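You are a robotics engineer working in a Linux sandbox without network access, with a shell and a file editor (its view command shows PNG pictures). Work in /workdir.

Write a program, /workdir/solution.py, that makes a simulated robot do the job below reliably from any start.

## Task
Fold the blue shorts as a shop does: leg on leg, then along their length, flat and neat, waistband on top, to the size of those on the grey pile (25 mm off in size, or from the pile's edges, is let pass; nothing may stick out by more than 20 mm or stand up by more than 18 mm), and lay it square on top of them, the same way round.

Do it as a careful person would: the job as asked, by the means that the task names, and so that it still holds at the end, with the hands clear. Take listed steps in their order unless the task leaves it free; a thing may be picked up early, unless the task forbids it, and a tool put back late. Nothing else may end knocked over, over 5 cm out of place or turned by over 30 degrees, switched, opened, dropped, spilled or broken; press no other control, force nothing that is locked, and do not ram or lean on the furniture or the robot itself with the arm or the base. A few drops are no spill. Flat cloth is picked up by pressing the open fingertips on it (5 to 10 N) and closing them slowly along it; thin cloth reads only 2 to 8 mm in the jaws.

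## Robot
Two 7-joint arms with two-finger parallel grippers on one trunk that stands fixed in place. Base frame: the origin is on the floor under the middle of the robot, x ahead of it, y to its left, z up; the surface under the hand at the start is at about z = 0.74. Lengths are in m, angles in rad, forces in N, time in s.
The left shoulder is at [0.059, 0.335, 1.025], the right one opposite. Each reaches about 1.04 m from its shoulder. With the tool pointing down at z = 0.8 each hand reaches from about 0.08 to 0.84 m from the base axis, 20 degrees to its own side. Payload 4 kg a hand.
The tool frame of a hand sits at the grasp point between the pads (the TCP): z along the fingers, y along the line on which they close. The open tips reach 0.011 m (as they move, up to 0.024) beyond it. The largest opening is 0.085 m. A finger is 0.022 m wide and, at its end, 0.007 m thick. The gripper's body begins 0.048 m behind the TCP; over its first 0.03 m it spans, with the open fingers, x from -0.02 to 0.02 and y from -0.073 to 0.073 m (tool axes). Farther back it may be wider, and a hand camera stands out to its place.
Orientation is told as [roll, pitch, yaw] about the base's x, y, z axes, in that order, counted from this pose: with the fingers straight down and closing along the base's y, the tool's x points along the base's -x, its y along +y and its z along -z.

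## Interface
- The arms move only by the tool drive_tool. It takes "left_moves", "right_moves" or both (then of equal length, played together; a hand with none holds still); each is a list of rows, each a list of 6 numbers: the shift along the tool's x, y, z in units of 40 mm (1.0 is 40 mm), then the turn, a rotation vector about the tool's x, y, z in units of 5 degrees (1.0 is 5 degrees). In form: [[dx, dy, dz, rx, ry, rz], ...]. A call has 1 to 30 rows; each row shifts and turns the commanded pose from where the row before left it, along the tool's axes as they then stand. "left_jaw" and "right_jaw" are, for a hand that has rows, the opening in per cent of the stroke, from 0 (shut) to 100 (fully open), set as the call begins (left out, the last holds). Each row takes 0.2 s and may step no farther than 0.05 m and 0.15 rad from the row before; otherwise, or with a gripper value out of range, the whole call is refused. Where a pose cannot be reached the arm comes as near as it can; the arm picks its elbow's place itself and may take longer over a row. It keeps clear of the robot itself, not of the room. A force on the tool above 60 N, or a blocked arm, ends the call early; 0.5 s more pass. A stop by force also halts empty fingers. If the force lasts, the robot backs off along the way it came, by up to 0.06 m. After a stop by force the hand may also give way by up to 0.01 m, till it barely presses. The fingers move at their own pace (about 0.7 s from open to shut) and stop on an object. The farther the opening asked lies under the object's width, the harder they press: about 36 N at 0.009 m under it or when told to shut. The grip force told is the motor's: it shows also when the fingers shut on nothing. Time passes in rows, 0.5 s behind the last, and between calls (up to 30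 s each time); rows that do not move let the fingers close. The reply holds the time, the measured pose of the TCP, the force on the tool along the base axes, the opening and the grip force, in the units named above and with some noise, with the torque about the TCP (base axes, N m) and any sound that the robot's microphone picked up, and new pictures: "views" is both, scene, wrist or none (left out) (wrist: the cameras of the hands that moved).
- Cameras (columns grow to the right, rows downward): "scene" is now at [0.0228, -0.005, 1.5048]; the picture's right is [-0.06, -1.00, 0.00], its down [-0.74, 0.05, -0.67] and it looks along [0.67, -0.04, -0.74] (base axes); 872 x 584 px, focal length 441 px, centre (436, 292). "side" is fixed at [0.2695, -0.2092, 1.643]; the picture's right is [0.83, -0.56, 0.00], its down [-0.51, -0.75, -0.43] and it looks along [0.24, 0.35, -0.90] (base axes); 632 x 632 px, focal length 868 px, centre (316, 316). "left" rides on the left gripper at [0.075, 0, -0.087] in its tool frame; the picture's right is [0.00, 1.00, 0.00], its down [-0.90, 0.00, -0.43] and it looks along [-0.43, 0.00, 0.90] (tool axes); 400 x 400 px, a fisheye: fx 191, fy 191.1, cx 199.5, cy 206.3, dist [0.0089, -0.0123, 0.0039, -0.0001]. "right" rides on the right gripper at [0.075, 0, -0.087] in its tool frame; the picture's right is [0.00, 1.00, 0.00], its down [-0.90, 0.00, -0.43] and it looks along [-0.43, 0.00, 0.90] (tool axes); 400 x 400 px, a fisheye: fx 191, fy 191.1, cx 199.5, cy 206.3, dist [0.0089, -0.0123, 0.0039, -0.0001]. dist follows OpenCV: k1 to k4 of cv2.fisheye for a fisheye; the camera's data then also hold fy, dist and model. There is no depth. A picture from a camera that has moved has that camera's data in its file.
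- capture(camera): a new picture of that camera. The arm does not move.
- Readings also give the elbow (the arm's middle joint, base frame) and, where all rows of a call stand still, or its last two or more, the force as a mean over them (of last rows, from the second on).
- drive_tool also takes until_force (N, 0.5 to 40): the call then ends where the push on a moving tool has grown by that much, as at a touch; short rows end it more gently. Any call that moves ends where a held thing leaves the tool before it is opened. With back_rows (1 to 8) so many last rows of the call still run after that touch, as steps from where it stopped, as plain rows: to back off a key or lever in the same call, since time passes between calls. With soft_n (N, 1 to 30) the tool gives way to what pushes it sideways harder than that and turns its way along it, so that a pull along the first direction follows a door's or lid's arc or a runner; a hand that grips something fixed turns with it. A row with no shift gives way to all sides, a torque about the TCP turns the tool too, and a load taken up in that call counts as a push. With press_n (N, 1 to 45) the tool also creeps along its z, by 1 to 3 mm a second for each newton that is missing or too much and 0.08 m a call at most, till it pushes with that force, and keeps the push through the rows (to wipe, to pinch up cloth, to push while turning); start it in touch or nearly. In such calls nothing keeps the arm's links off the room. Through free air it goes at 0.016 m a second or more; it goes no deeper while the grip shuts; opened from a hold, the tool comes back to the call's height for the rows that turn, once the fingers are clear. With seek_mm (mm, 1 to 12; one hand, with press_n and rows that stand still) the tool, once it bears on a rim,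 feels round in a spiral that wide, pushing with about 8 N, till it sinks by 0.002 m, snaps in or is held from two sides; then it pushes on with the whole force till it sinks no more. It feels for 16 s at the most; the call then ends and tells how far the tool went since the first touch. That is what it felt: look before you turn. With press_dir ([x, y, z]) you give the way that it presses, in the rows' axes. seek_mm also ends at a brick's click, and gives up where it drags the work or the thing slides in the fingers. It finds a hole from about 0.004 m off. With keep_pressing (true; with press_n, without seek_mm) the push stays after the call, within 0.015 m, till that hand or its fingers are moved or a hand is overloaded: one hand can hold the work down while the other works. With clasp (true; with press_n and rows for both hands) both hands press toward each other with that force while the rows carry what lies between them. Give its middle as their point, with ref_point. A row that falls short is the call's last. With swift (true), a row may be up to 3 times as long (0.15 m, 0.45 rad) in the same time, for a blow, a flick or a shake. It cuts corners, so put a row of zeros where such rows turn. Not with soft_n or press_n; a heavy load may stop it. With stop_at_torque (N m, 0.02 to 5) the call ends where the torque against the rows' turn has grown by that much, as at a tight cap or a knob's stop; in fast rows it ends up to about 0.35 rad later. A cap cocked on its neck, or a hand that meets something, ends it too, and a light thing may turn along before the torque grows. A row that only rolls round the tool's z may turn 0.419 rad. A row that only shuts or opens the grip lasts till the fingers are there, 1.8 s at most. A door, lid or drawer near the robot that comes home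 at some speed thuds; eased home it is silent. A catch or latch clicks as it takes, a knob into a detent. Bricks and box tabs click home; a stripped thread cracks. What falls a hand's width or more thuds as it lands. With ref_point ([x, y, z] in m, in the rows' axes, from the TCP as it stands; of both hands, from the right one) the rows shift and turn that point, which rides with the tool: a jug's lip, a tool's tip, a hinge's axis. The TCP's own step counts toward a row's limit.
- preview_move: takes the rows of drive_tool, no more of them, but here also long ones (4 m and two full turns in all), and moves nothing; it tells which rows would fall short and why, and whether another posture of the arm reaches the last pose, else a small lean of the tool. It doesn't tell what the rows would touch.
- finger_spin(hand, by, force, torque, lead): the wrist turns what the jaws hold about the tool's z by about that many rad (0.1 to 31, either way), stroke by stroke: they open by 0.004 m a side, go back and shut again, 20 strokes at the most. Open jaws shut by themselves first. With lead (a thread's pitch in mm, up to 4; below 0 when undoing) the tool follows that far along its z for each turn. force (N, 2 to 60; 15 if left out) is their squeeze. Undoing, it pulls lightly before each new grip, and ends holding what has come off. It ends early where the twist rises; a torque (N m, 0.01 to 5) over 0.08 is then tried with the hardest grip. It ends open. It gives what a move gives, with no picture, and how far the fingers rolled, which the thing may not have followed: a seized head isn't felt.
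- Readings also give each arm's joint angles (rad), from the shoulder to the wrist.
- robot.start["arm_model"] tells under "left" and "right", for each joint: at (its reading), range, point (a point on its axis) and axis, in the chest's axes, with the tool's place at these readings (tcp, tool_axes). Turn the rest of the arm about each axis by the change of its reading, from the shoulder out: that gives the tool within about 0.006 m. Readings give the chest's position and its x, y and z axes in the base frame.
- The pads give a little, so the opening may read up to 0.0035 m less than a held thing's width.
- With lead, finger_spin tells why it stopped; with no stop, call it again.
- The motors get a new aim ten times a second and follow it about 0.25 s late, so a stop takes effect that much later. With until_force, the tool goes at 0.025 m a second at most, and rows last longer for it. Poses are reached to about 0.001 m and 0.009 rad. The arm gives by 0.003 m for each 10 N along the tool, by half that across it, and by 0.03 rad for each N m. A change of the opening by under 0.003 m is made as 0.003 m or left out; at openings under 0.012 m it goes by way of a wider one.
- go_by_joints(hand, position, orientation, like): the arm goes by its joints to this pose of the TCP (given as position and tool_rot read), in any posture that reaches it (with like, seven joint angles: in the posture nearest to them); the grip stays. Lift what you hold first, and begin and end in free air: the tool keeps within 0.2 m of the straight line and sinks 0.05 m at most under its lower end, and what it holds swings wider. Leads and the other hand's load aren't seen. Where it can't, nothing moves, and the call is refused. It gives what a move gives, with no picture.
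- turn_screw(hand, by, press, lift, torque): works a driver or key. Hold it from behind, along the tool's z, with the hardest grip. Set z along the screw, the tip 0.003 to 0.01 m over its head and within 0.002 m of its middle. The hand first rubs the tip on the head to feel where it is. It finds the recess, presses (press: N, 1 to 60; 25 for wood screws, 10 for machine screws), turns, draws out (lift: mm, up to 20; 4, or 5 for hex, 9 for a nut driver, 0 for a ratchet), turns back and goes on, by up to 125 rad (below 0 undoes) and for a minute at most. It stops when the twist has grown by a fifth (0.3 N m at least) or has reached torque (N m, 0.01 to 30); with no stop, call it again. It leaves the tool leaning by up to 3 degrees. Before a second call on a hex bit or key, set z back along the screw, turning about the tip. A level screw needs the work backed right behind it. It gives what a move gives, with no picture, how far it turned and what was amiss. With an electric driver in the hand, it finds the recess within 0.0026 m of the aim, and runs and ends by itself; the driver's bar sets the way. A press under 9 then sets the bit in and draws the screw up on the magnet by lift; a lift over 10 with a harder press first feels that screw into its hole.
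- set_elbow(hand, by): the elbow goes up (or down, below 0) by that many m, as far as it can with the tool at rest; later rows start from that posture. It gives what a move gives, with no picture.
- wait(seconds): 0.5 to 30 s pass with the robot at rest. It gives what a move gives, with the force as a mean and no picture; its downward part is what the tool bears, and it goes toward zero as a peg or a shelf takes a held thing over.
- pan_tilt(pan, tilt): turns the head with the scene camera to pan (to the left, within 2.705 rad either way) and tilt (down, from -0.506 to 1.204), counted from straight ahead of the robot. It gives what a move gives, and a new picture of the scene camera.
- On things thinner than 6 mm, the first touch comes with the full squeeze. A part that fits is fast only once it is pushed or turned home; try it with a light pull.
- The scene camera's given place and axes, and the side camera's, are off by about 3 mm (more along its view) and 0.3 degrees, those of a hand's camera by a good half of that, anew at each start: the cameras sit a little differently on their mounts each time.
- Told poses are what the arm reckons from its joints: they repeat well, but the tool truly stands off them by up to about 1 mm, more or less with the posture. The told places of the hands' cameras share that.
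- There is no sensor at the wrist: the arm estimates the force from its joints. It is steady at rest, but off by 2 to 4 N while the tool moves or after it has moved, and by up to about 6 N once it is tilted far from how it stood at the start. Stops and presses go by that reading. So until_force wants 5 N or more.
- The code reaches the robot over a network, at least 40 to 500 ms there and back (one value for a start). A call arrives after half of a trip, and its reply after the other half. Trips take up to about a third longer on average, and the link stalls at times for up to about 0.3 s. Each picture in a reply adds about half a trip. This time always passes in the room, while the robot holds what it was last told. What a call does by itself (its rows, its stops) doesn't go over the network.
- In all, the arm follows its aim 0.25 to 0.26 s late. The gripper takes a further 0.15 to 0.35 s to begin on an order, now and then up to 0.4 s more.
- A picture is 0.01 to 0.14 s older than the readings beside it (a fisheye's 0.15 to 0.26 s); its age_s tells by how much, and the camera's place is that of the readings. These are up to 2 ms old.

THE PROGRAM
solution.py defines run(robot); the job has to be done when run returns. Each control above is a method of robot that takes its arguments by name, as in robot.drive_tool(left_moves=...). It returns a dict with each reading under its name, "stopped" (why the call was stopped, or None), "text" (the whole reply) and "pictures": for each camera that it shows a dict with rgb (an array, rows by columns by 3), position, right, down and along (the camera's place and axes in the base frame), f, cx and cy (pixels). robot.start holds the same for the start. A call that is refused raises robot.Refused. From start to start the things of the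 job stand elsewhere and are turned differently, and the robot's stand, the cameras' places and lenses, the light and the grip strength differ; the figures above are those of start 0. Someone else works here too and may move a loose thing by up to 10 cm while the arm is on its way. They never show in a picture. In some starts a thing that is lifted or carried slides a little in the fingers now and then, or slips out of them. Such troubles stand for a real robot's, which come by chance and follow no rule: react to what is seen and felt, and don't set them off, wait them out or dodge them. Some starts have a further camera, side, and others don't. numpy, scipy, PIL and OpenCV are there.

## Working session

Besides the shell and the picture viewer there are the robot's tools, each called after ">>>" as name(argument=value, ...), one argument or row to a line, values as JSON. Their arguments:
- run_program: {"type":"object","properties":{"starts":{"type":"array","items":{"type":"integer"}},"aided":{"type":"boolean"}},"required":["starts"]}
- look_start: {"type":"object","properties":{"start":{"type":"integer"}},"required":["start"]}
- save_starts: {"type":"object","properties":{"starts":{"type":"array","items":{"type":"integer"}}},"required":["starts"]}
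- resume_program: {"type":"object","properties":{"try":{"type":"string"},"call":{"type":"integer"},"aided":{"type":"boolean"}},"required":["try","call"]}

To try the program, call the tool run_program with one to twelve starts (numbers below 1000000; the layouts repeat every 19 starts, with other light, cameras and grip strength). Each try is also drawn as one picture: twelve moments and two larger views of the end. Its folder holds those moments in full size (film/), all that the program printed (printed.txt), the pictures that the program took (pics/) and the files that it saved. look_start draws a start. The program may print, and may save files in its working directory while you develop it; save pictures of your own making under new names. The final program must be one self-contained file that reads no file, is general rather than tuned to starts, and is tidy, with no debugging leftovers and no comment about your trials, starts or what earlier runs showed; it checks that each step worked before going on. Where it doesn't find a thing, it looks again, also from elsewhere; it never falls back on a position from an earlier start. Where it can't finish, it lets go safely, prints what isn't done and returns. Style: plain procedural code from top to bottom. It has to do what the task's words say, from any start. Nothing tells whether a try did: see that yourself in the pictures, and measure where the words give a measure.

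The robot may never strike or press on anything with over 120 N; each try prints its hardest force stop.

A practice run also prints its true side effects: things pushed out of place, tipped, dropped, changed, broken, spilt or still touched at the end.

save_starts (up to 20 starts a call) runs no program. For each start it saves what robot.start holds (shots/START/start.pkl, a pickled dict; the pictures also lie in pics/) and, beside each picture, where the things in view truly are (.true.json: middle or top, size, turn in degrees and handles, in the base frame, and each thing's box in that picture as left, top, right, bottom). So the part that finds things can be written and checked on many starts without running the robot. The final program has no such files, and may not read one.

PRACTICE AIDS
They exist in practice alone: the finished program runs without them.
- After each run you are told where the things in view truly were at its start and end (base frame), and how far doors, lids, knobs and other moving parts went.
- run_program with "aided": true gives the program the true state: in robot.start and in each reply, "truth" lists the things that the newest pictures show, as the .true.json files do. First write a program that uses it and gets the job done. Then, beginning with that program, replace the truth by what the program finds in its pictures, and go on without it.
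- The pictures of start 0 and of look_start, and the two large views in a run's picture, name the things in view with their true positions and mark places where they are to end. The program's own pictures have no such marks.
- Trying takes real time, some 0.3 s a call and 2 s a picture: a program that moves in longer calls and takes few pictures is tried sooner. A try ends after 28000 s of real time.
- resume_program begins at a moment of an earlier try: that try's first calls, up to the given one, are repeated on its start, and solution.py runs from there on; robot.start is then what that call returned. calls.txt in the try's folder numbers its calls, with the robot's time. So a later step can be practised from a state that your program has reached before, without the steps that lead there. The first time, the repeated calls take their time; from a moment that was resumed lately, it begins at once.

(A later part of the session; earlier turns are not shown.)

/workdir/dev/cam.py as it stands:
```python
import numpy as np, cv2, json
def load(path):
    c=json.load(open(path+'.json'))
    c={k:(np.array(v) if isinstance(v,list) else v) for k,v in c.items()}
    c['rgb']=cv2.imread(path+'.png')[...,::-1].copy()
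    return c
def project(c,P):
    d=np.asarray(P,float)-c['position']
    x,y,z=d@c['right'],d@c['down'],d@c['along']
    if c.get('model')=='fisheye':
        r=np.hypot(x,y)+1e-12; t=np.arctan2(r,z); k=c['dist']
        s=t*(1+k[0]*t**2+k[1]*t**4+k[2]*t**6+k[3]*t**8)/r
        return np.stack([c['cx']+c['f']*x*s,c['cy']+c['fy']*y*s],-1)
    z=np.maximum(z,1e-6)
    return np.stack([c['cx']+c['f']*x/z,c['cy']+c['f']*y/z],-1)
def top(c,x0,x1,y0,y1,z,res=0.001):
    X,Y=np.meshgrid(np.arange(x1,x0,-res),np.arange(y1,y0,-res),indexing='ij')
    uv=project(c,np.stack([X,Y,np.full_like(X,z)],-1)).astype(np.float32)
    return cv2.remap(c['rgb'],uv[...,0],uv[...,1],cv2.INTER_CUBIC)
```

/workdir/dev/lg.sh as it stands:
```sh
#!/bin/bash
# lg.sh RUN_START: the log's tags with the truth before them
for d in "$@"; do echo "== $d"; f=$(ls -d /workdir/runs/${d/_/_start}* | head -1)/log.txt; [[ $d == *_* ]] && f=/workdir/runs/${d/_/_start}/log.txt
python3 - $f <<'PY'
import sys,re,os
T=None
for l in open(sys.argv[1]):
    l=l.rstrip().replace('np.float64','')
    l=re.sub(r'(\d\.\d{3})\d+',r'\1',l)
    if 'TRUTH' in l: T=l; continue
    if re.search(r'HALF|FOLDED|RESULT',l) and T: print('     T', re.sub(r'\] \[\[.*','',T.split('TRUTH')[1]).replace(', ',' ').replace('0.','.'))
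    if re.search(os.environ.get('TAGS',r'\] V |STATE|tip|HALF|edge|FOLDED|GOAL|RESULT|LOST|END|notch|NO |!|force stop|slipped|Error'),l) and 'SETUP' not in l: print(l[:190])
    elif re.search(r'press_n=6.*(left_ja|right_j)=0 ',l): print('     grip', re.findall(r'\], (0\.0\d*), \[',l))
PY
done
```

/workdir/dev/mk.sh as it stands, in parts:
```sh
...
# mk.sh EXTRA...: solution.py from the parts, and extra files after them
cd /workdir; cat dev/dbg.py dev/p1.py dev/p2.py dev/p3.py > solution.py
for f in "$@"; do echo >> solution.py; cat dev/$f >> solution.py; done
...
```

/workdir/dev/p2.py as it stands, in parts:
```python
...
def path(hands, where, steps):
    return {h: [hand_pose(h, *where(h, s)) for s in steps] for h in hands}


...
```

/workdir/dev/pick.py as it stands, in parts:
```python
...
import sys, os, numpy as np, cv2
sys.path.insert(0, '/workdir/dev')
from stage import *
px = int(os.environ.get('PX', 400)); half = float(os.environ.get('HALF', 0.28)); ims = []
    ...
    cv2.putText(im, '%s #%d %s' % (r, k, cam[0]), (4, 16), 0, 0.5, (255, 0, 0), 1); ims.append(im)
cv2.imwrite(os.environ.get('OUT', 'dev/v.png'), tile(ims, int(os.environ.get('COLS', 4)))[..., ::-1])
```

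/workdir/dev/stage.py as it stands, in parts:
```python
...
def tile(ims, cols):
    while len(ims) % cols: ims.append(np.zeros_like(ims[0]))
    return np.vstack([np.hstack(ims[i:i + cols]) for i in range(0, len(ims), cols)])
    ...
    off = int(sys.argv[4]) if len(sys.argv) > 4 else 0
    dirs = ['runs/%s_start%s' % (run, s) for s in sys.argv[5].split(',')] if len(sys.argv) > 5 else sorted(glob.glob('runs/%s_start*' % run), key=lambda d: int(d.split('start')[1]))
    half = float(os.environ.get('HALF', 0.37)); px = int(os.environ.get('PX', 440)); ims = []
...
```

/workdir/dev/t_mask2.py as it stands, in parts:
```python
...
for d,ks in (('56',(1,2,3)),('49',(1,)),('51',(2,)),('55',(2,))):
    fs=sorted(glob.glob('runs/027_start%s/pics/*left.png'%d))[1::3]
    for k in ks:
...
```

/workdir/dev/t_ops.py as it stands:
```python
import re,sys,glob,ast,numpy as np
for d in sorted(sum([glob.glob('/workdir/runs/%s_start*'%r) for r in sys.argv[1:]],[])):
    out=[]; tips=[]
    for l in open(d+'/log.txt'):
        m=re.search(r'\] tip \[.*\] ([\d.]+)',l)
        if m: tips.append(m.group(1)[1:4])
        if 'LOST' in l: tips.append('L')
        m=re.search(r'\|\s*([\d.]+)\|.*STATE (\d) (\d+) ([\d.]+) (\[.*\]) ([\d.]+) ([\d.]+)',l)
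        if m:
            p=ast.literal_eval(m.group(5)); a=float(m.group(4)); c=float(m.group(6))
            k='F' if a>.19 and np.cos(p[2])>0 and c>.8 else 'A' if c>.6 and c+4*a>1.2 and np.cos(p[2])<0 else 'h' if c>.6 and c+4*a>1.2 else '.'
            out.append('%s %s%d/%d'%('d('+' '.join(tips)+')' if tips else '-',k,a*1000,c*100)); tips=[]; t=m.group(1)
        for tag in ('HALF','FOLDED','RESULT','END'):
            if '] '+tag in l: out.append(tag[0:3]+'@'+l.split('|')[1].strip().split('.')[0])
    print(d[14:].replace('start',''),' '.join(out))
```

```bash
cd /workdir; grep WALL runs/031_start41/log.txt; python3 dev/t_ops.py 030; python3 dev/t_lays.py 030; TAGS='HALF|width|FOLDED|RESULT|LOST|BACK|MISS|NO |!' dev/lg.sh 030_114 030_60 030_63 030_64 030_66 030_67 030_69 030_70 030_71 030_73 030_74 030_75 | cut -c1-165
```

```text
[0|  0.0| 429] WALL 03:28:13
[14|132.6| 563] WALL 03:30:27
030_114 - .48/40 d(.28 .48) A127/71 - F219/98 HAL@134 FOL@164 RES@201
030_60 - .50/40 d(.31 .50) .113/51 d(.59) A171/98 - F224/99 HAL@164 FOL@190 RES@240
030_63 - .48/39 d(.3 .35 .60) A172/97 - .130/49 - .96/45 d(.59) A168/99 - F220/99 HAL@246 FOL@274 RES@309
030_64 - .49/40 d(.34 .51) .76/63 d(.58) A169/99 - F222/98 HAL@176 FOL@205 RES@239
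030_66 - .49/36 d(.33 .56) A173/99 - F221/98 HAL@162 FOL@197 RES@239
030_67 - .51/40 d(.37 .53) .97/46 d(.56) A155/93 - h204/78 - A169/99 - F199/95 - A170/99 - F222/97 HAL@354 FOL@389 RES@450
030_69 - .52/40 d(.36 .50) .102/55 d(.50 .56) A174/98 - F218/99 - A172/99 - F220/99 HAL@251 FOL@279 RES@330
030_70 - .49/37 d(.29 .62) A180/98 - F212/97 - A168/96 - F216/98 HAL@208 FOL@241 FOL@268 RES@309
030_71 - .49/40 d(.31 .56) .125/67 - h172/65 d(L) .77/40 d(.50 .63) A171/99 - F215/99 HAL@276 FOL@306 RES@346
030_73 - .49/42 d(.34 .45 .50) A153/96 - F226/99 - A172/99 - F231/99 d(L L) .158/58 d(.50 .47 .55) A178/99 - F218/99 HAL@356 FOL@387 RES@435
030_74 - .49/36 d(.35 .57) A185/99 - F207/95 - A165/99 - F216/99 HAL@189 FOL@216 RES@252
030_75 - .50/40 d(.33 .54) .142/50 - A164/99 - F223/99 HAL@182 FOL@216 RES@279
030_114 A 0.127 0.72 b0.40 err [43  4] grip [2.1, 2.4] -> 0.219 0.980 b0.34 ['x0.48 w0.243 f0.27 0.29', 'x0.46 w0.246 f0.32 0.28']  1.26 0.57
030_60 A 0.171 0.98 b0.26 err [2 8] grip [2.3, 2.7] -> 0.224 0.998 b0.35 ['x0.48 w0.236 f0.23 0.31', 'x0.47 w0.244 f0.34 0.31']  1.26 0.57
030_63 A 0.168 0.99 b0.36 err [16  2] grip [3.6, 1.5] -> 0.220 0.992 b0.38 ['x0.47 w0.235 f0.27 0.30', 'x0.46 w0.239 f0.28 0.36']  1.26 0.57
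030_64 A 0.169 0.99 b0.34 err [8 4] grip [2.7, 3.2] -> 0.222 0.982 b0.38 ['x0.47 w0.220 f0.24 0.36', 'x0.47 w0.238 f0.27 0.28']  1.26 0.57
030_66 A 0.173 0.99 b0.34 err [2 4] grip [2.9, 2.9] -> 0.221 0.988 b0.32 ['x0.48 w0.241 f0.26 0.33', 'x0.48 w0.237 f0.25 0.27']  1.26 0.47
030_67 A 0.155 0.93 b0.40 err [30  5] grip [2.4, 2.0] -> 0.204 0.782 b0.42 []  1.26 0.45
030_67 A 0.169 0.99 b0.41 err [6 4] grip [2.7, 2.0] -> 0.199 0.955 b0.41 []  1.26 0.47
030_67 A 0.170 1.00 b0.35 err [4 6] grip [3.1, 2.7] -> 0.222 0.976 b0.43 ['x0.48 w0.210 f0.34 0.27', 'x0.48 w0.234 f0.33 0.31']  1.26 0.47
030_69 A 0.174 0.99 b0.31 err [7 3] grip [2.4, 2.4] -> 0.218 0.994 b0.34 ['x0.49 w0.207 f0.19 0.28', 'x0.46 w0.229 f0.30 0.36']  1.26 0.57
030_69 A 0.172 1.00 b0.31 err [11  4] grip [3.2, 2.8] -> 0.220 0.998 b0.35 ['x0.49 w0.227 f0.25 0.28', 'x0.47 w0.225 f0.31 0.36']  1.26 0.57
030_70 A 0.180 0.99 b0.35 err [3 2] grip [2.9, 3.1] -> 0.212 0.978 b0.33 ['x0.44 w0.221 f0.33 0.34', 'x0.48 w0.241 f0.22 0.28']  1.26 0.49
030_70 A 0.168 0.97 b0.27 err [6 2] grip [2.9, 2.9] -> 0.216 0.989 b0.38 ['x0.46 w0.240 f0.25 0.35', 'x0.46 w0.243 f0.37 0.28']  1.26 0.49
030_71 A 0.171 0.99 b0.36 err [1 3] grip [3.0, 1.9] -> 0.215 0.993 b0.41 ['x0.46 w0.222 f0.23 0.33', 'x0.46 w0.235 f0.20 0.30']  1.26 0.51
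030_73 A 0.153 0.96 b0.30 err [4 7] grip [2.8, 2.8] -> 0.226 0.995 b0.37 ['x0.47 w0.210 f0.30 0.35', 'x0.48 w0.249 f0.20 0.30']  1.26 0.57
030_73 A 0.172 1.00 b0.33 err [3 3] grip [2.8, 2.8] -> 0.231 0.993 b0.37 ['x0.47 w0.222 f0.40 0.38', 'x0.48 w0.253 f0.30 0.31']  1.26 0.57
030_73 A 0.178 1.00 b0.32 err [10  2] grip [2.8, 2.4] -> 0.218 0.998 b0.39 ['x0.46 w0.239 f0.36 0.28', 'x0.48 w0.244 f0.18 0.34']  1.26 0.57
030_74 A 0.185 0.99 b0.38 err [4 1] grip [2.7, 2.7] -> 0.207 0.957 b0.48 []  1.26 0.47
030_74 A 0.165 0.99 b0.23 err [15  4] grip [3.0, 2.7] -> 0.216 0.991 b0.36 ['x0.44 w0.242 f0.24 0.31', 'x0.47 w0.238 f0.34 0.32']  1.26 0.47
030_75 A 0.164 1.00 b0.35 err [5 2] grip [2.9, 2.4] -> 0.223 0.996 b0.36 ['x0.47 w0.237 f0.27 0.35', 'x0.48 w0.239 f0.29 0.28']  1.26 0.57
== 030_114
     T  .781 .48 [[.89 -.21 .75] [.872 -.191 .745] [.413 -.069 .745] [.431 -.099 .774]] [.411 .042 .751
[57|134.4|1386] HALF [0.425, 0.069, 0.036] 0.984 0.113 [[-0.013, -0.305], [0.463, 0.005]]
[57|134.4|1387] width 0.293 -0.057
     grip ['0.006', '0.007']
     T  .782 .3 [[.887 -.204 .751] [.87 -.191 .746] [.941 -.052 .762] [.965 -.097 .748]] [.963 .053 .758
[70|164.9|1712] FOLDED [0.83, -0.061, -0.012] 0.898 0.069 [0.269, 0.301]
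     grip ['0.011', '0.011']
     T  .808 .3 [[.536 -.623 .78] [.531 -.596 .779] [.603 -.47 .794] [.623 -.517 .779]] [.64 -.367 .788
[86|201.5|2128] RESULT [-0.001, -0.006] 0.016 0.947 0.072 [[-0.001, -0.009], [-0.002, -0.007]]
== 030_60
     T  .774 .5 [[.869 -.27 .748] [.858 -.302 .748] [.406 -.171 .767] [.403 -.169 .743]] [.4 .007 .755
[73|164.3|1671] HALF [0.406, 0.003, -0.013] 0.884 0.117 [[-0.004, -0.304], [0.469, 0.002]]
[73|164.3|1671] width 0.308 -0.006
     grip ['0.008', '0.009']
     T  .778 .31 [[.866 -.269 .748] [.855 -.3 .748] [.954 -.184 .757] [.926 -.173 .768]] [.949 .006 .764
[86|190.9|1928] FOLDED [0.827, -0.144, -0.024] 0.875 0.072 [0.273, 0.311]
     grip ['0.011', '0.010']
     T  .805 .31 [[.696 -.658 .782] [.683 -.695 .783] [.736 -.559 .786] [.706 -.556 .803]] [.676 -.378 .796
[106|240.4|2314] RESULT [0.005, -0.002] 0.023 0.917 0.072 [[0.007, -0.006], [-0.002, -0.002]]
[117|266.8|2398] BACK [-0.002, -0.006] -0.003 0.909 0.072 [0.267, 0.314]
== 030_63
     T  .776 .49 [[.878 -.221 .748] [.876 -.197 .744] [.409 -.132 .749] [.42 -.129 .769]] [.399 .028 .763
[111|246.2|2613] HALF [0.4, 0.034, 0.1] 0.972 0.114 [[-0.008, -0.304], [0.464, 0.004]]
[111|246.2|2613] width 0.293 -0.051
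     grip ['0.009', '0.007']
     T  .781 .31 [[.877 -.221 .748] [.876 -.198 .745] [.95 -.087 .768] [.975 -.09 .747]] [.947 .076 .761
[124|274.3|2830] FOLDED [0.842, -0.066, 0.012] 0.863 0.072 [0.28, 0.312]
     grip ['0.009', '0.008']
     T  .81 .31 [[.622 -.653 .773] [.62 -.625 .779] [.592 -.504 .802] [.626 -.486 .776]] [.524 -.353 .791
[140|309.2|3094] RESULT [-0.007, 0.005] 0.126 0.834 0.071 [[-0.011, 0.001], [-0.015, 0.01]]
== 030_64
     T  .778 .48 [[.846 -.183 .742] [.859 -.205 .744] [.4 -.107 .762] [.401 -.089 .75]] [.38 .065 .755
[75|176.9|2150] HALF [0.387, 0.06, 0.051] 0.978 0.113 [[-0.009, -0.303], [0.463, 0.002]]
[75|176.9|2150] width 0.291 -0.049
     grip ['0.006', '0.008']
     T  .779 .3 [[.845 -.182 .742] [.858 -.203 .745] [.94 -.088 .753] [.921 -.072 .765]] [.922 .083 .763
[88|205.3|2446] FOLDED [0.807, -0.065, -0.011] 0.884 0.069 [0.27, 0.297]
     grip ['0.010', '0.008']
     T  .806 .3 [[.495 -.627 .775] [.509 -.646 .785] [.581 -.543 .783] [.562 -.529 .798]] [.59 -.369 .797
[104|239.8|2833] RESULT [0.001, -0.004] 0.026 0.912 0.07 [[0.0, 0.0], [-0.005, -0.007]]
== 030_66
     T  .775 .49 [[.84 .009 .761] [.846 .027 .741] [.377 .134 .742] [.386 .137 .775]] [.375 .312 .75
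[58|162.3|1522] HALF [0.381, 0.314, 0.032] 0.992 0.114 [[-0.007, -0.307], [0.467, 0.003]]
[58|162.3|1522] width 0.302 -0.033
     grip ['0.011', '0.01']
     T  .777 .31 [[.862 .013 .761] [.868 .03 .741] [.936 .164 .777] [.966 .166 .756]] [.919 .334 .767
[72|197.5|1883] FOLDED [0.819, 0.176, 0.08] 0.826 0.069 [0.274, 0.309]
     grip ['0.010', '0.009']
     T  .808 .3 [[.688 -.319 .789] [.685 -.3 .77] [.715 -.17 .808] [.744 -.158 .789]] [.672 -.004 .802
[88|239.1|2335] RESULT [0.005, 0.004] 0.045 0.918 0.071 [[0.004, 0.007], [0.009, 0.008]]
== 030_67
[46|126.8|1604] MISS
[51|134.6|1699] MISS
     T  .776 .52 [[.933 -.151 .756] [.907 -.205 .753] [.474 -.044 .772] [.501 -.041 .745]] [.474 .122 .75
[137|354.6|3381] HALF [0.495, 0.126, -0.108] 0.793 0.122 [[-0.013, -0.297], [0.486, 0.013]]
[137|354.6|3381] width 0.31 0.028
     grip ['0.009', '0.007']
     T  .774 .32 [[.931 -.149 .756] [.902 -.203 .753] [1.023 -.096 .769] [.987 -.076 .761]] [1.023 .079 .767
[150|389.2|3593] FOLDED [0.897, -0.063, -0.083] 0.842 0.075 [0.284, 0.315]
     grip ['0.010', '0.006']
     T  .811 .32 [[.807 -.481 .785] [.797 -.561 .784] [.849 -.441 .792] [.805 -.428 .801]] [.79 -.27 .801
[171|450.3|3845] RESULT [0.008, 0.001] -0.017 0.908 0.074 [[0.009, 0.0], [0.008, 0.011]]
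[182|482.5|3907] BACK [0.0, -0.005] -0.045 0.901 0.074 [0.27, 0.321]
== 030_69
     T  .781 .45 [[.851 -.192 .76] [.865 -.212 .743] [.421 -.097 .748] [.424 -.111 .778]] [.436 .043 .766
[108|251.0|2865] HALF [0.426, 0.057, 0.044] 0.944 0.108 [[-0.005, -0.306], [0.467, 0.002]]
[108|251.0|2865] width 0.271 -0.111
     grip ['0.007', '0.008']
     T  .789 .3 [[.851 -.196 .762] [.865 -.213 .743] [.969 -.105 .763] [.992 -.142 .753]] [.978 .03 .755
[121|279.1|3101] FOLDED [0.849, -0.092, 0.001] 0.724 0.067 [0.278, 0.289]
     grip ['0.008', '0.010']
     T  .81 .29 [[.689 -.552 .799] [.71 -.556 .778] [.753 -.44 .794] [.783 -.468 .783]] [.729 -.303 .786
[142|330.0|3392] RESULT [-0.006, -0.009] -0.013 0.802 0.068 [[-0.006, 0.006], [-0.007, -0.012]]
[153|357.5|3467] BACK [-0.008, -0.013] -0.017 0.802 0.068 [0.269, 0.293]
== 030_70
     T  .792 .48 [[.842 .033 .756] [.863 .063 .745] [.408 .152 .747] [.407 .163 .776]] [.414 .327 .748
[82|208.7|2159] HALF [0.405, 0.33, 0.041] 0.974 0.112 [[-0.009, -0.313], [0.461, 0.005]]
[82|208.7|2159] width 0.296 -0.074
     grip ['0.007', '0.008']
     T  .794 .3 [[.839 .032 .756] [.862 .062 .746] [.939 .155 .77] [.963 .16 .761]] [.937 .321 .765
[95|241.6|2522] FOLDED [0.83, 0.179, -0.063] 0.833 0.072 [0.278, 0.308]
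     grip ['0.012', '0.004']
[103|258.2|2671] LOST lay_on_pile Lost('the fingers did not catch all layers')
     T  .79 .29 [[.844 .029 .755] [.865 .06 .746] [.94 .155 .77] [.965 .161 .761]] [.937 .322 .764
[108|268.6|2724] FOLDED [0.833, 0.18, -0.092] 0.788 0.07 [0.275, 0.31]
     grip ['0.009', '0.014']
     T  .811 .3 [[.69 -.253 .79] [.705 -.232 .777] [.761 -.111 .809] [.79 -.093 .787]] [.742 .058 .797
[124|309.0|3087] RESULT [-0.003, -0.007] -0.032 0.876 0.071 [[-0.001, -0.011], [-0.001, -0.005]]
== 030_71
[56|141.6|1757] LOST stopped in row 6 (right hand): the held thing left the tool; the commanded pose is now the measured one
     T  .774 .48 [[.899 -.157 .75] [.923 -.14 .749] [.451 -.067 .75] [.444 -.046 .762]] [.446 .112 .749
[113|276.4|2914] HALF [0.441, 0.11, 0.084] 0.989 0.11 [[-0.002, -0.309], [0.459, 0.001]]
[113|276.4|2914] width 0.302 -0.039
     grip ['0.007', '0.006']
     T  .778 .31 [[.896 -.159 .748] [.921 -.141 .75] [1.002 -.022 .757] [1.021 .003 .75]] [.98 .15 .765
[126|306.4|3145] FOLDED [0.879, -0.005, 0.055] 0.776 0.071 [0.284, 0.314]
     grip ['0.009', '0.007']
     T  .804 .31 [[.787 -.592 .779] [.809 -.564 .783] [.819 -.453 .794] [.827 -.416 .777]] [.742 -.293 .798
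[143|346.0|3406] RESULT [0.002, -0.006] -0.02 0.856 0.069 [[-0.001, -0.001], [0.004, -0.009]]
== 030_73
[85|197.3|1990] LOST fold_legs Lost('stopped in row 14 (left hand): the held thing left the tool; the commanded pose is now the measured one')
[91|207.9|2075] LOST fold_legs Spoiled('the shorts do not lie flat')
     T  .774 .49 [[.864 -.207 .756] [.869 -.209 .741] [.407 -.092 .743] [.412 -.101 .759]] [.422 .072 .762
[156|356.7|3109] HALF [0.414, 0.072, 0.028] 0.978 0.116 [[-0.007, -0.303], [0.466, 0.006]]
[156|356.7|3109] width 0.305 -0.01
     grip ['0.008', '0.008']
     T  .773 .31 [[.857 -.205 .755] [.864 -.209 .741] [.951 -.069 .762] [.97 -.081 .76]] [.958 .094 .762
[169|387.0|3289] FOLDED [0.836, -0.053, -0.018] 0.793 0.067 [0.264, 0.306]
     grip ['0.009', '0.010']
     T  .803 .3 [[.747 -.549 .777] [.751 -.537 .761] [.773 -.402 .797] [.797 -.405 .784]] [.734 -.239 .795
[189|435.3|3500] RESULT [0.015, 0.004] 0.024 0.909 0.07 [[0.018, 0.005], [0.009, 0.004]]
[200|464.2|3555] BACK [0.011, -0.003] 0.012 0.9 0.07 [0.265, 0.307]
== 030_74
     T  .773 .5 [[.846 .017 .746] [.867 .064 .748] [.408 .148 .746] [.398 .154 .768]] [.416 .317 .747
[82|189.5|1974] HALF [0.408, 0.32, -0.03] 0.826 0.118 [[-0.005, -0.301], [0.483, 0.002]]
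[82|189.5|1974] width 0.308 0.012
     grip ['0.010', '0.011']
     T  .775 .31 [[.841 .019 .746] [.863 .065 .748] [.936 .141 .76] [.964 .145 .762]] [.939 .312 .763
[95|216.7|2267] FOLDED [0.83, 0.175, -0.042] 0.824 0.073 [0.284, 0.306]
     grip ['0.008', '0.010']
     T  .805 .3 [[.483 -.259 .781] [.526 -.231 .787] [.567 -.171 .8] [.601 -.171 .793]] [.626 -.007 .797
[111|252.7|2661] RESULT [-0.006, -0.003] 0.012 0.91 0.071 [[-0.006, 0.002], [-0.009, -0.007]]
== 030_75
     T  .77 .5 [[.889 -.207 .755] [.884 -.185 .741] [.412 -.101 .745] [.415 -.106 .764]] [.415 .074 .755
[68|182.0|1858] HALF [0.41, 0.071, 0.069] 0.927 0.118 [[-0.007, -0.301], [0.462, 0.004]]
[68|182.0|1858] width 0.31 0.002
     grip ['0.007', '0.008']
     T  .774 .31 [[.884 -.205 .755] [.879 -.182 .741] [.956 -.052 .763] [.977 -.054 .758]] [.932 .119 .766
[81|216.5|2190] FOLDED [0.84, -0.045, 0.074] 0.814 0.071 [0.28, 0.313]
     grip ['0.011', '0.01']
     T  .805 .31 [[.688 -.599 .78] [.689 -.574 .772] [.739 -.456 .796] [.759 -.456 .788]] [.731 -.281 .799
[99|279.1|2579] RESULT [0.004, 0.004] 0.025 0.89 0.07 [[0.006, 0.003], [0.001, 0.005]]
```

```bash
cd /workdir; a=""; for s in 114 60 63 64 66 67 69 70 71 73 74 75; do a="$a 030_$s:-1:r:t"; done; PX=400 COLS=4 HALF=0.23 Z=0.79 python3 dev/pick.py $a; cp dev/v.png dev/v1.png; cat > dev/side.py <<'E'
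"""side.py RUN STARTS: the low views of the pile, rectified onto a vertical plane through it (1 px = 0.6 mm)"""
import sys,glob,re,ast,numpy as np,cv2
sys.path.insert(0,'/workdir/dev')
from stage import load,tile
g={}; exec(open('dev/dbg.py').read()+open('dev/p1.py').read(),g); ims=[]
for s in sys.argv[2:]:
    d='runs/%s_start%s'%(sys.argv[1],s); fs=sorted(glob.glob(d+'/pics/*left.png'))
    c=load(fs[-2][:-4]); pile=np.array(ast.literal_eval(re.findall(r'GOAL (\[.*?\])',open(d+'/log.txt').read())[-1]))
    X,Z=np.meshgrid(np.arange(.2,-.2,-.0007),np.arange(.86,.72,-.0007))
    P=g['placed'](np.dstack([X,0*X+.1]),pile); px=g['project'](c,np.dstack([P,Z])).astype(np.float32)
    im=cv2.remap(c['rgb'],px[...,0],px[...,1],cv2.INTER_CUBIC)
    for z in (.772,.79,.81): im[int((.86-z)/.0007),::4]=(255,0,0)
    cv2.putText(im,s,(4,16),0,.5,(255,0,0),1); ims.append(im)
cv2.imwrite('dev/v.png',tile(ims,3)[...,::-1])
E
python3 dev/side.py 030 114 60 63 64 66 67 69 70 71 73 74 75
```

```text
(no output)
```

View /workdir/dev/v1.png

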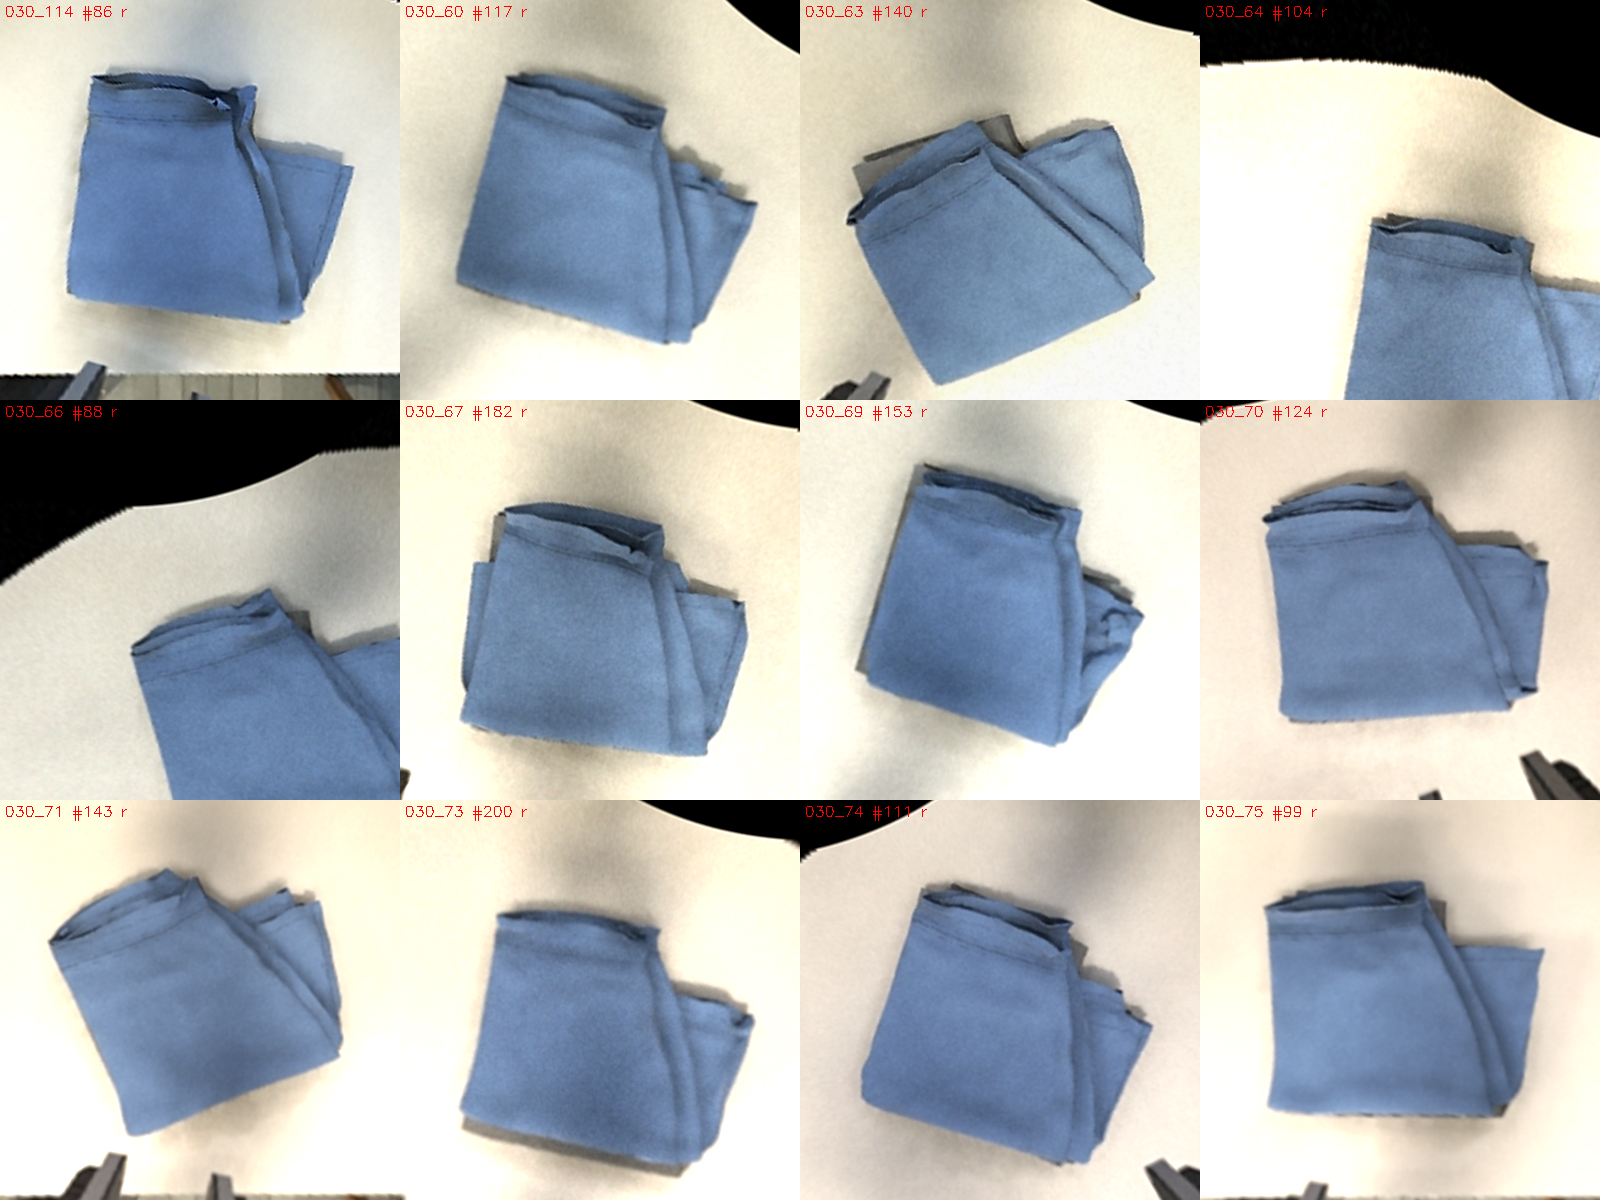

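View /workdir/dev/v.png

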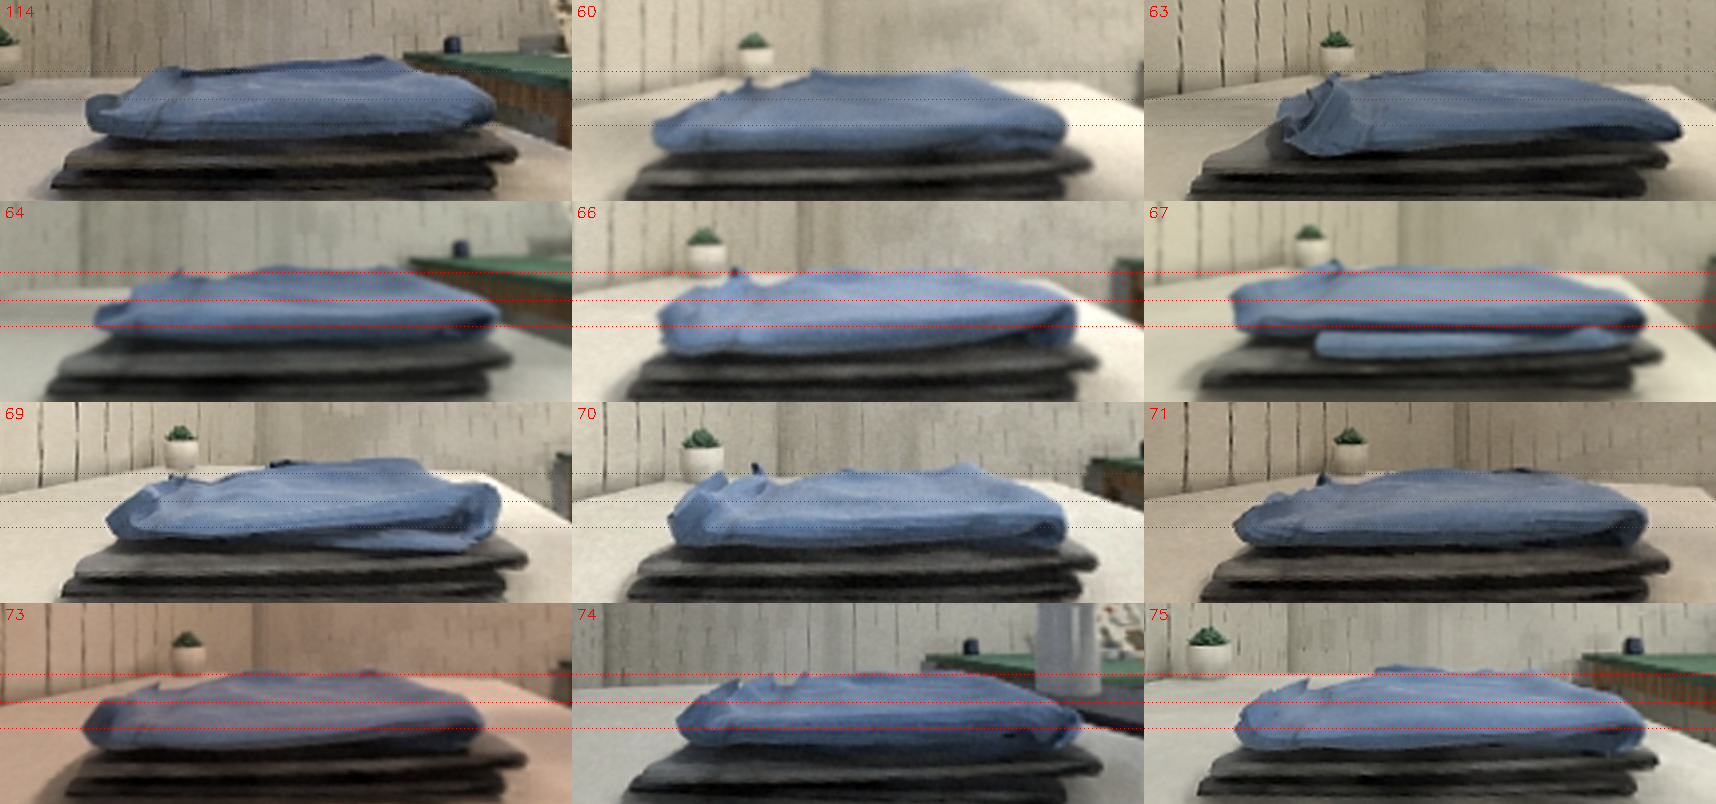

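```bash
cd /workdir; cat > dev/side2.py <<'E'
import sys,glob,re,ast,numpy as np,cv2
sys.path.insert(0,'/workdir/dev')
from stage import load,tile
g={}; exec(open('dev/dbg.py').read()+open('dev/p1.py').read(),g); ims=[]
for s in sys.argv[2:]:
    d='runs/%s_start%s'%(sys.argv[1],s); fs=sorted(glob.glob(d+'/pics/*left.png')); L=open(d+'/log.txt').read()
    pile=np.array(ast.literal_eval(re.findall(r'GOAL (\[.*?\])',L)[-1]))
    t=[l for l in L[:L.index('RESULT')].split('\n') if 'TRUTH' in l][-1]; T=np.array(ast.literal_eval(t[t.index('[['):t.index(']]')+2]))
    for f in fs[-2:]:
        c=load(f[:-4])
        X,Z=np.meshgrid(np.arange(.3,-.2,-.0006),np.arange(.85,.72,-.0006))
        P=g['placed'](np.dstack([X,0*X-.03]),pile); px=g['project'](c,np.dstack([P,Z])).astype(np.float32)
        im=cv2.remap(c['rgb'],px[...,0],px[...,1],cv2.INTER_LANCZOS4); im=np.clip(im*1.3,0,255).astype(np.uint8)
        for z in (.79,.80,.81): im[int((.85-z)/.0006),::6]=(255,0,0)
        for q in T[2:]:
            e=np.linalg.norm(px-g['project'](c,q),axis=2); i,j=np.unravel_index(e.argmin(),e.shape); cv2.circle(im,(int(j),int(i)),3,(255,255,0),1)
        cv2.putText(im,s+' top '+t.split()[-0+t.split().index('TRUTH')+1],(4,16),0,.5,(255,0,0),1); ims.append(im)
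cv2.imwrite('dev/v.png',tile(ims,2)[...,::-1])
E
python3 dev/side2.py 030 114 63 66 67 69 70
```

```text
(no output)
```

View /workdir/dev/v.png

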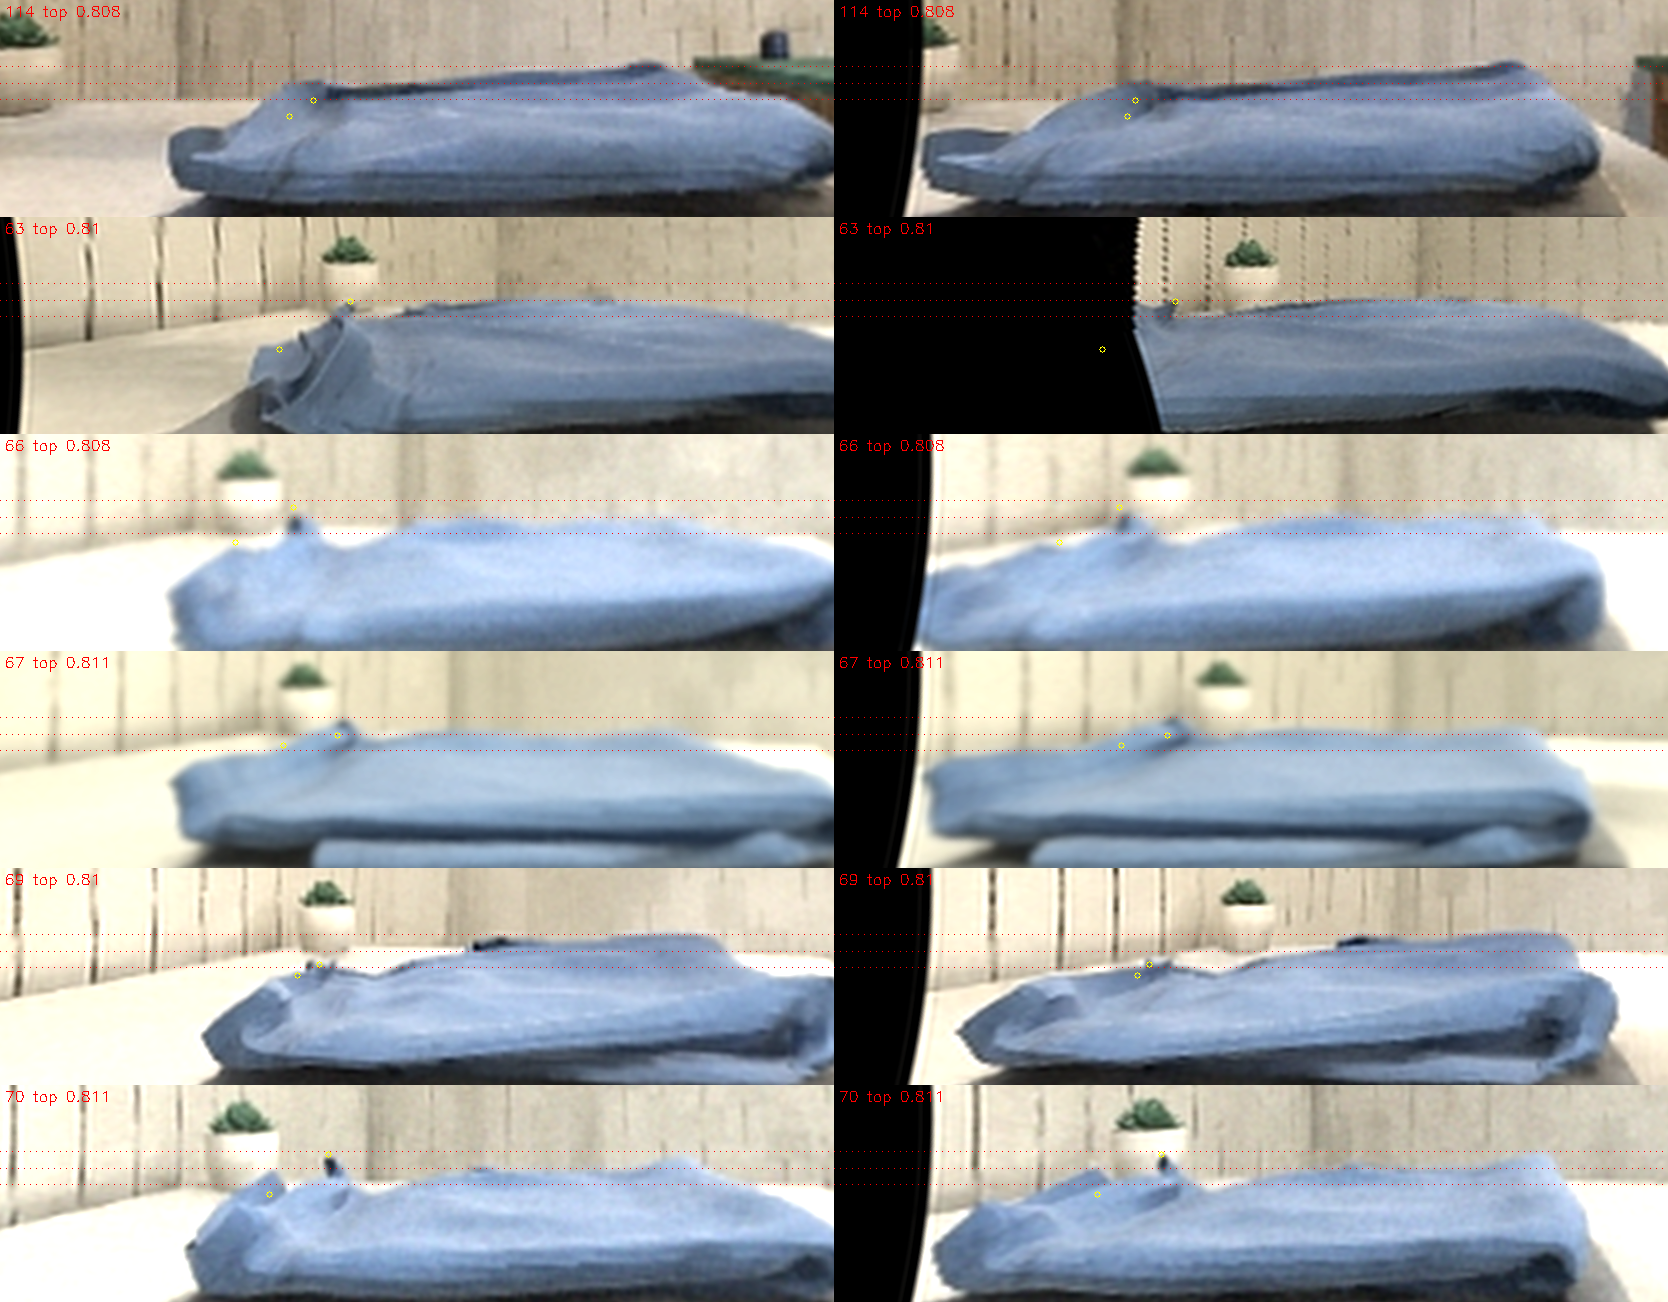

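```bash
cd /workdir; grep -E 'GOAL|FOLDED|edge|\] pile|RESULT' runs/030_start63/log.txt | cut -c1-260; sed -n '/GOAL/,/RESULT/p' runs/030_start63/log.txt | grep drive | cut -c1-260; for s in 114 60 64 66 67 69 70 71 73 74 75; do grep -E '\] pile' runs/030_start$s/log.txt | tail -1 | cut -c1-120; done; PX=400 COLS=4 HALF=0.33 python3 dev/pick.py 030_69:97:s:t 030_69:108:s:t 030_69:121:l:t 030_63:124:l:t 030_67:127:s:t 030_67:137:s:t 030_70:72:s:t 030_70:82:s:t 030_74:82:s:t 030_60:73:s:t 030_114:57:s:t 030_64:75:s:t
```

```text
[5| 18.1|  28] pile [0.501, -0.537, 0.415] 0.117 [0.504, -0.535, 0.349]
[5| 18.1|  28] pile [0.502, -0.541, 0.407] 0.109 [0.504, -0.535, 0.349]
[5| 18.1|  28] SETUP {'hangview': {'views': 'scene'}} {'turn': np.float64(0.0), 'near': np.float64(0.22182953042327785), 'left': np.float64(0.3845332341269821), 'pile': array([ 0.50114661, -0.53710184,  0.41476752]), 'edge': np.float64(-0.3404393870281399), 'w
[118|257.6|2707] edge 0.0 {'left': np.float64(-0.0014409714132681405), 'right': np.float64(-0.013745393931293847)} {'left': np.float64(-0.01168625935651749), 'right': np.float64(-0.15054453657995637)}
[124|274.3|2830] FOLDED [0.842, -0.066, 0.012] 0.863 0.072 [0.28, 0.312]
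[125|276.5|2833] pile [0.513, -0.533, 0.349] 0.267 [0.504, -0.535, 0.349]
[125|276.5|2833] GOAL [0.513, -0.533, 0.349] 0.19
[132|287.5|2907] edge -0.14 {'left': np.float64(-0.13934243845544936), 'right': np.float64(-0.14320626218095642)} {'left': np.float64(0.10953174370845337), 'right': np.float64(-0.09785730461872494)}
[140|309.2|3094] RESULT [-0.007, 0.005] 0.126 0.834 0.071 [[-0.011, 0.001], [-0.015, 0.01]]
[126|279.5|2838]   drive 10 views=wrist left_ja=71 right_j=71 swift=True  ('l', [0.721, 0.053, 0.853, 0.164, -0.601, -1.614], [1.1, 0.3, -0.2], 0.0603, [-0.3, -1.3, 1.0]) ('r', [0.723, -0.168, 0.851, 0.176, 0.153, 1.597], [-3.1, 0.4, -0.3], 0.06, [-0.2, -1.1, 
[127|280.9|2845]   drive 3   ('l', [0.721, 0.053, 0.77, 0.164, -0.601, -1.614], [3.5, 0.9, 5.4], 0.0603, [-0.3, -1.3, 1.0]) ('r', [0.719, -0.168, 0.768, 0.176, 0.153, 1.597], [-1.5, 1.0, 2.4], 0.06, [-0.2, -1.0, 0.9])
[128|281.9|2851]   drive 2 press_n=6  ('l', [0.722, 0.055, 0.767, 0.161, -0.602, -1.608], [1.8, 2.4, 6.2], 0.0609, [-0.3, -1.3, 1.0]) ('r', [0.719, -0.17, 0.766, 0.169, 0.145, 1.595], [-2.5, -0.3, 5.0], 0.0603, [-0.2, -1.0, 0.9])
[129|283.5|2863]   drive 3 press_n=6 left_ja=53 right_j=53  ('l', [0.723, 0.055, 0.77, 0.204, -0.6, -1.63], [-1.8, 4.0, 5.9], 0.0456, [-0.3, -1.3, 1.0]) ('r', [0.721, -0.168, 0.769, 0.226, 0.155, 1.6], [-4.8, -0.5, 5.1], 0.0441, [-0.2, -1.0, 0.8])
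[130|284.7|2874]   drive 3 press_n=6 left_ja=35 right_j=35  ('l', [0.728, 0.054, 0.771, 0.296, -0.608, -1.665], [0.5, -1.0, 3.1], 0.0285, [-0.3, -1.2, 0.9]) ('r', [0.726, -0.168, 0.77, 0.32, 0.155, 1.608], [-4.8, 0.7, 4.1], 0.0285, [-0.2, -0.9, 0.7])
[131|286.4|2893]   drive 3 press_n=6 left_ja=18 right_j=18  ('l', [0.731, 0.054, 0.77, 0.406, -0.617, -1.699], [0.5, 1.0, 5.1], 0.0159, [-0.3, -1.1, 0.8]) ('r', [0.728, -0.17, 0.768, 0.448, 0.161, 1.62], [-2.4, 1.2, 2.7], 0.0141, [-0.2, -0.8, 0.5])
[132|287.5|2907]   drive 3 press_n=6 left_ja=0 right_j=0  ('l', [0.733, 0.055, 0.772, 0.406, -0.611, -1.701], [3.2, 0.2, 6.6], 0.0093, [-0.3, -1.1, 0.8]) ('r', [0.728, -0.17, 0.767, 0.446, 0.157, 1.613], [-2.8, 0.5, 1.8], 0.0084, [-0.2, -0.8, 0.5])
[133|290.5|2947]   drive 10   ('l', [0.835, 0.057, 1.07, 0.487, -0.622, -1.733], [0.1, -0.4, -0.3], 0.0084, [-0.1, -1.4, 1.2]) ('r', [0.83, -0.168, 1.07, 0.544, 0.164, 1.625], [-1.8, 1.2, -1.9], 0.0084, [-0.1, -1.1, 1.1])
[134|294.5|2992]   drive 13   ('l', [0.642, -0.352, 1.069, 0.719, -0.578, -1.464], [1.2, 0.4, -2.6], 0.0084, [0.7, -0.9, 0.1]) ('r', [0.719, -0.565, 1.069, 0.433, 0.268, 1.946], [-1.4, 1.8, -2.7], 0.0081, [-0.8, -1.4, 2.1])
[135|298.2|3041]   drive 14   ('l', [0.371, -0.453, 0.812, 0.455, -0.482, -1.315], [5.1, 2.2, 3.1], 0.0087, [1.1, -0.8, -0.6]) ('r', [0.437, -0.668, 0.811, 0.551, 0.372, 1.971], [-2.1, 1.7, -0.7], 0.0081, [-1.8, -1.4, 2.3])
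[136|300.7|3065]   drive 1 left_ja=35 right_j=35  ('l', [0.371, -0.453, 0.812, 0.455, -0.482, -1.315], [2.0, 0.5, -2.5], 0.0297, [1.1, -0.8, -0.6]) ('r', [0.437, -0.668, 0.811, 0.551, 0.372, 1.971], [-2.7, 1.2, -0.6], 0.03, [-1.8, -1.4, 2.3])
[137|303.2|3085]   drive 6   ('l', [0.312, -0.453, 0.896, 0.237, -0.457, -1.315], [3.5, 1.0, -0.7], 0.0297, [1.0, -1.0, -0.4]) ('r', [0.37, -0.7, 0.893, 0.531, 0.394, 1.971], [-3.5, 0.5, -1.3], 0.03, [-1.9, -1.5, 2.4])
[138|307.1|3090]   drive 13 swift=True  ('l', [0.38, 0.57, 1.08, 0.0, 0.0, 0.0], [4.1, 0.1, -0.5], 0.0297, [-1.4, -1.8, -0.2]) ('r', [0.38, -0.57, 1.08, 0.0, 0.0, 0.0], [-0.5, 0.3, -0.1], 0.03, [-1.3, -1.0, 0.3])
[140|309.2|3094]   drive 3 views=wrist swift=True  ('r', [0.445, -0.503, 1.07, -0.0, 0.0, -0.411], [-1.1, 0.5, 0.2], 0.03, [-0.9, -0.6, -0.2])
[71|166.6|1716] pile [0.5, -0.461, -0.128] 0.303 [0.49, -0.463, -0.122]
[91|206.9|1958] pile [0.601, -0.557, 0.225] 0.273 [0.593, -0.561, 0.244]
[89|206.8|2450] pile [0.458, -0.495, -0.135] 0.273 [0.455, -0.498, -0.14]
[73|200.9|1888] pile [0.597, -0.183, 0.182] 0.314 [0.588, -0.185, 0.192]
[155|405.5|3620] pile [0.709, -0.438, 0.282] 0.28 [0.705, -0.44, 0.314]
[126|292.7|3127] pile [0.647, -0.449, 0.24] 0.3 [0.639, -0.453, 0.244]
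[109|271.3|2729] pile [0.657, -0.095, 0.096] 0.19 [0.643, -0.096, 0.105]
[127|308.4|3149] pile [0.697, -0.466, 0.413] 0.283 [0.689, -0.47, 0.419]
[174|401.7|3308] pile [0.653, -0.416, 0.209] 0.294 [0.642, -0.42, 0.227]
[96|219.0|2272] pile [0.492, -0.107, -0.295] 0.176 [0.479, -0.106, -0.279]
[82|218.5|2194] pile [0.623, -0.439, -0.018] 0.305 [0.618, -0.442, 0.0]
```

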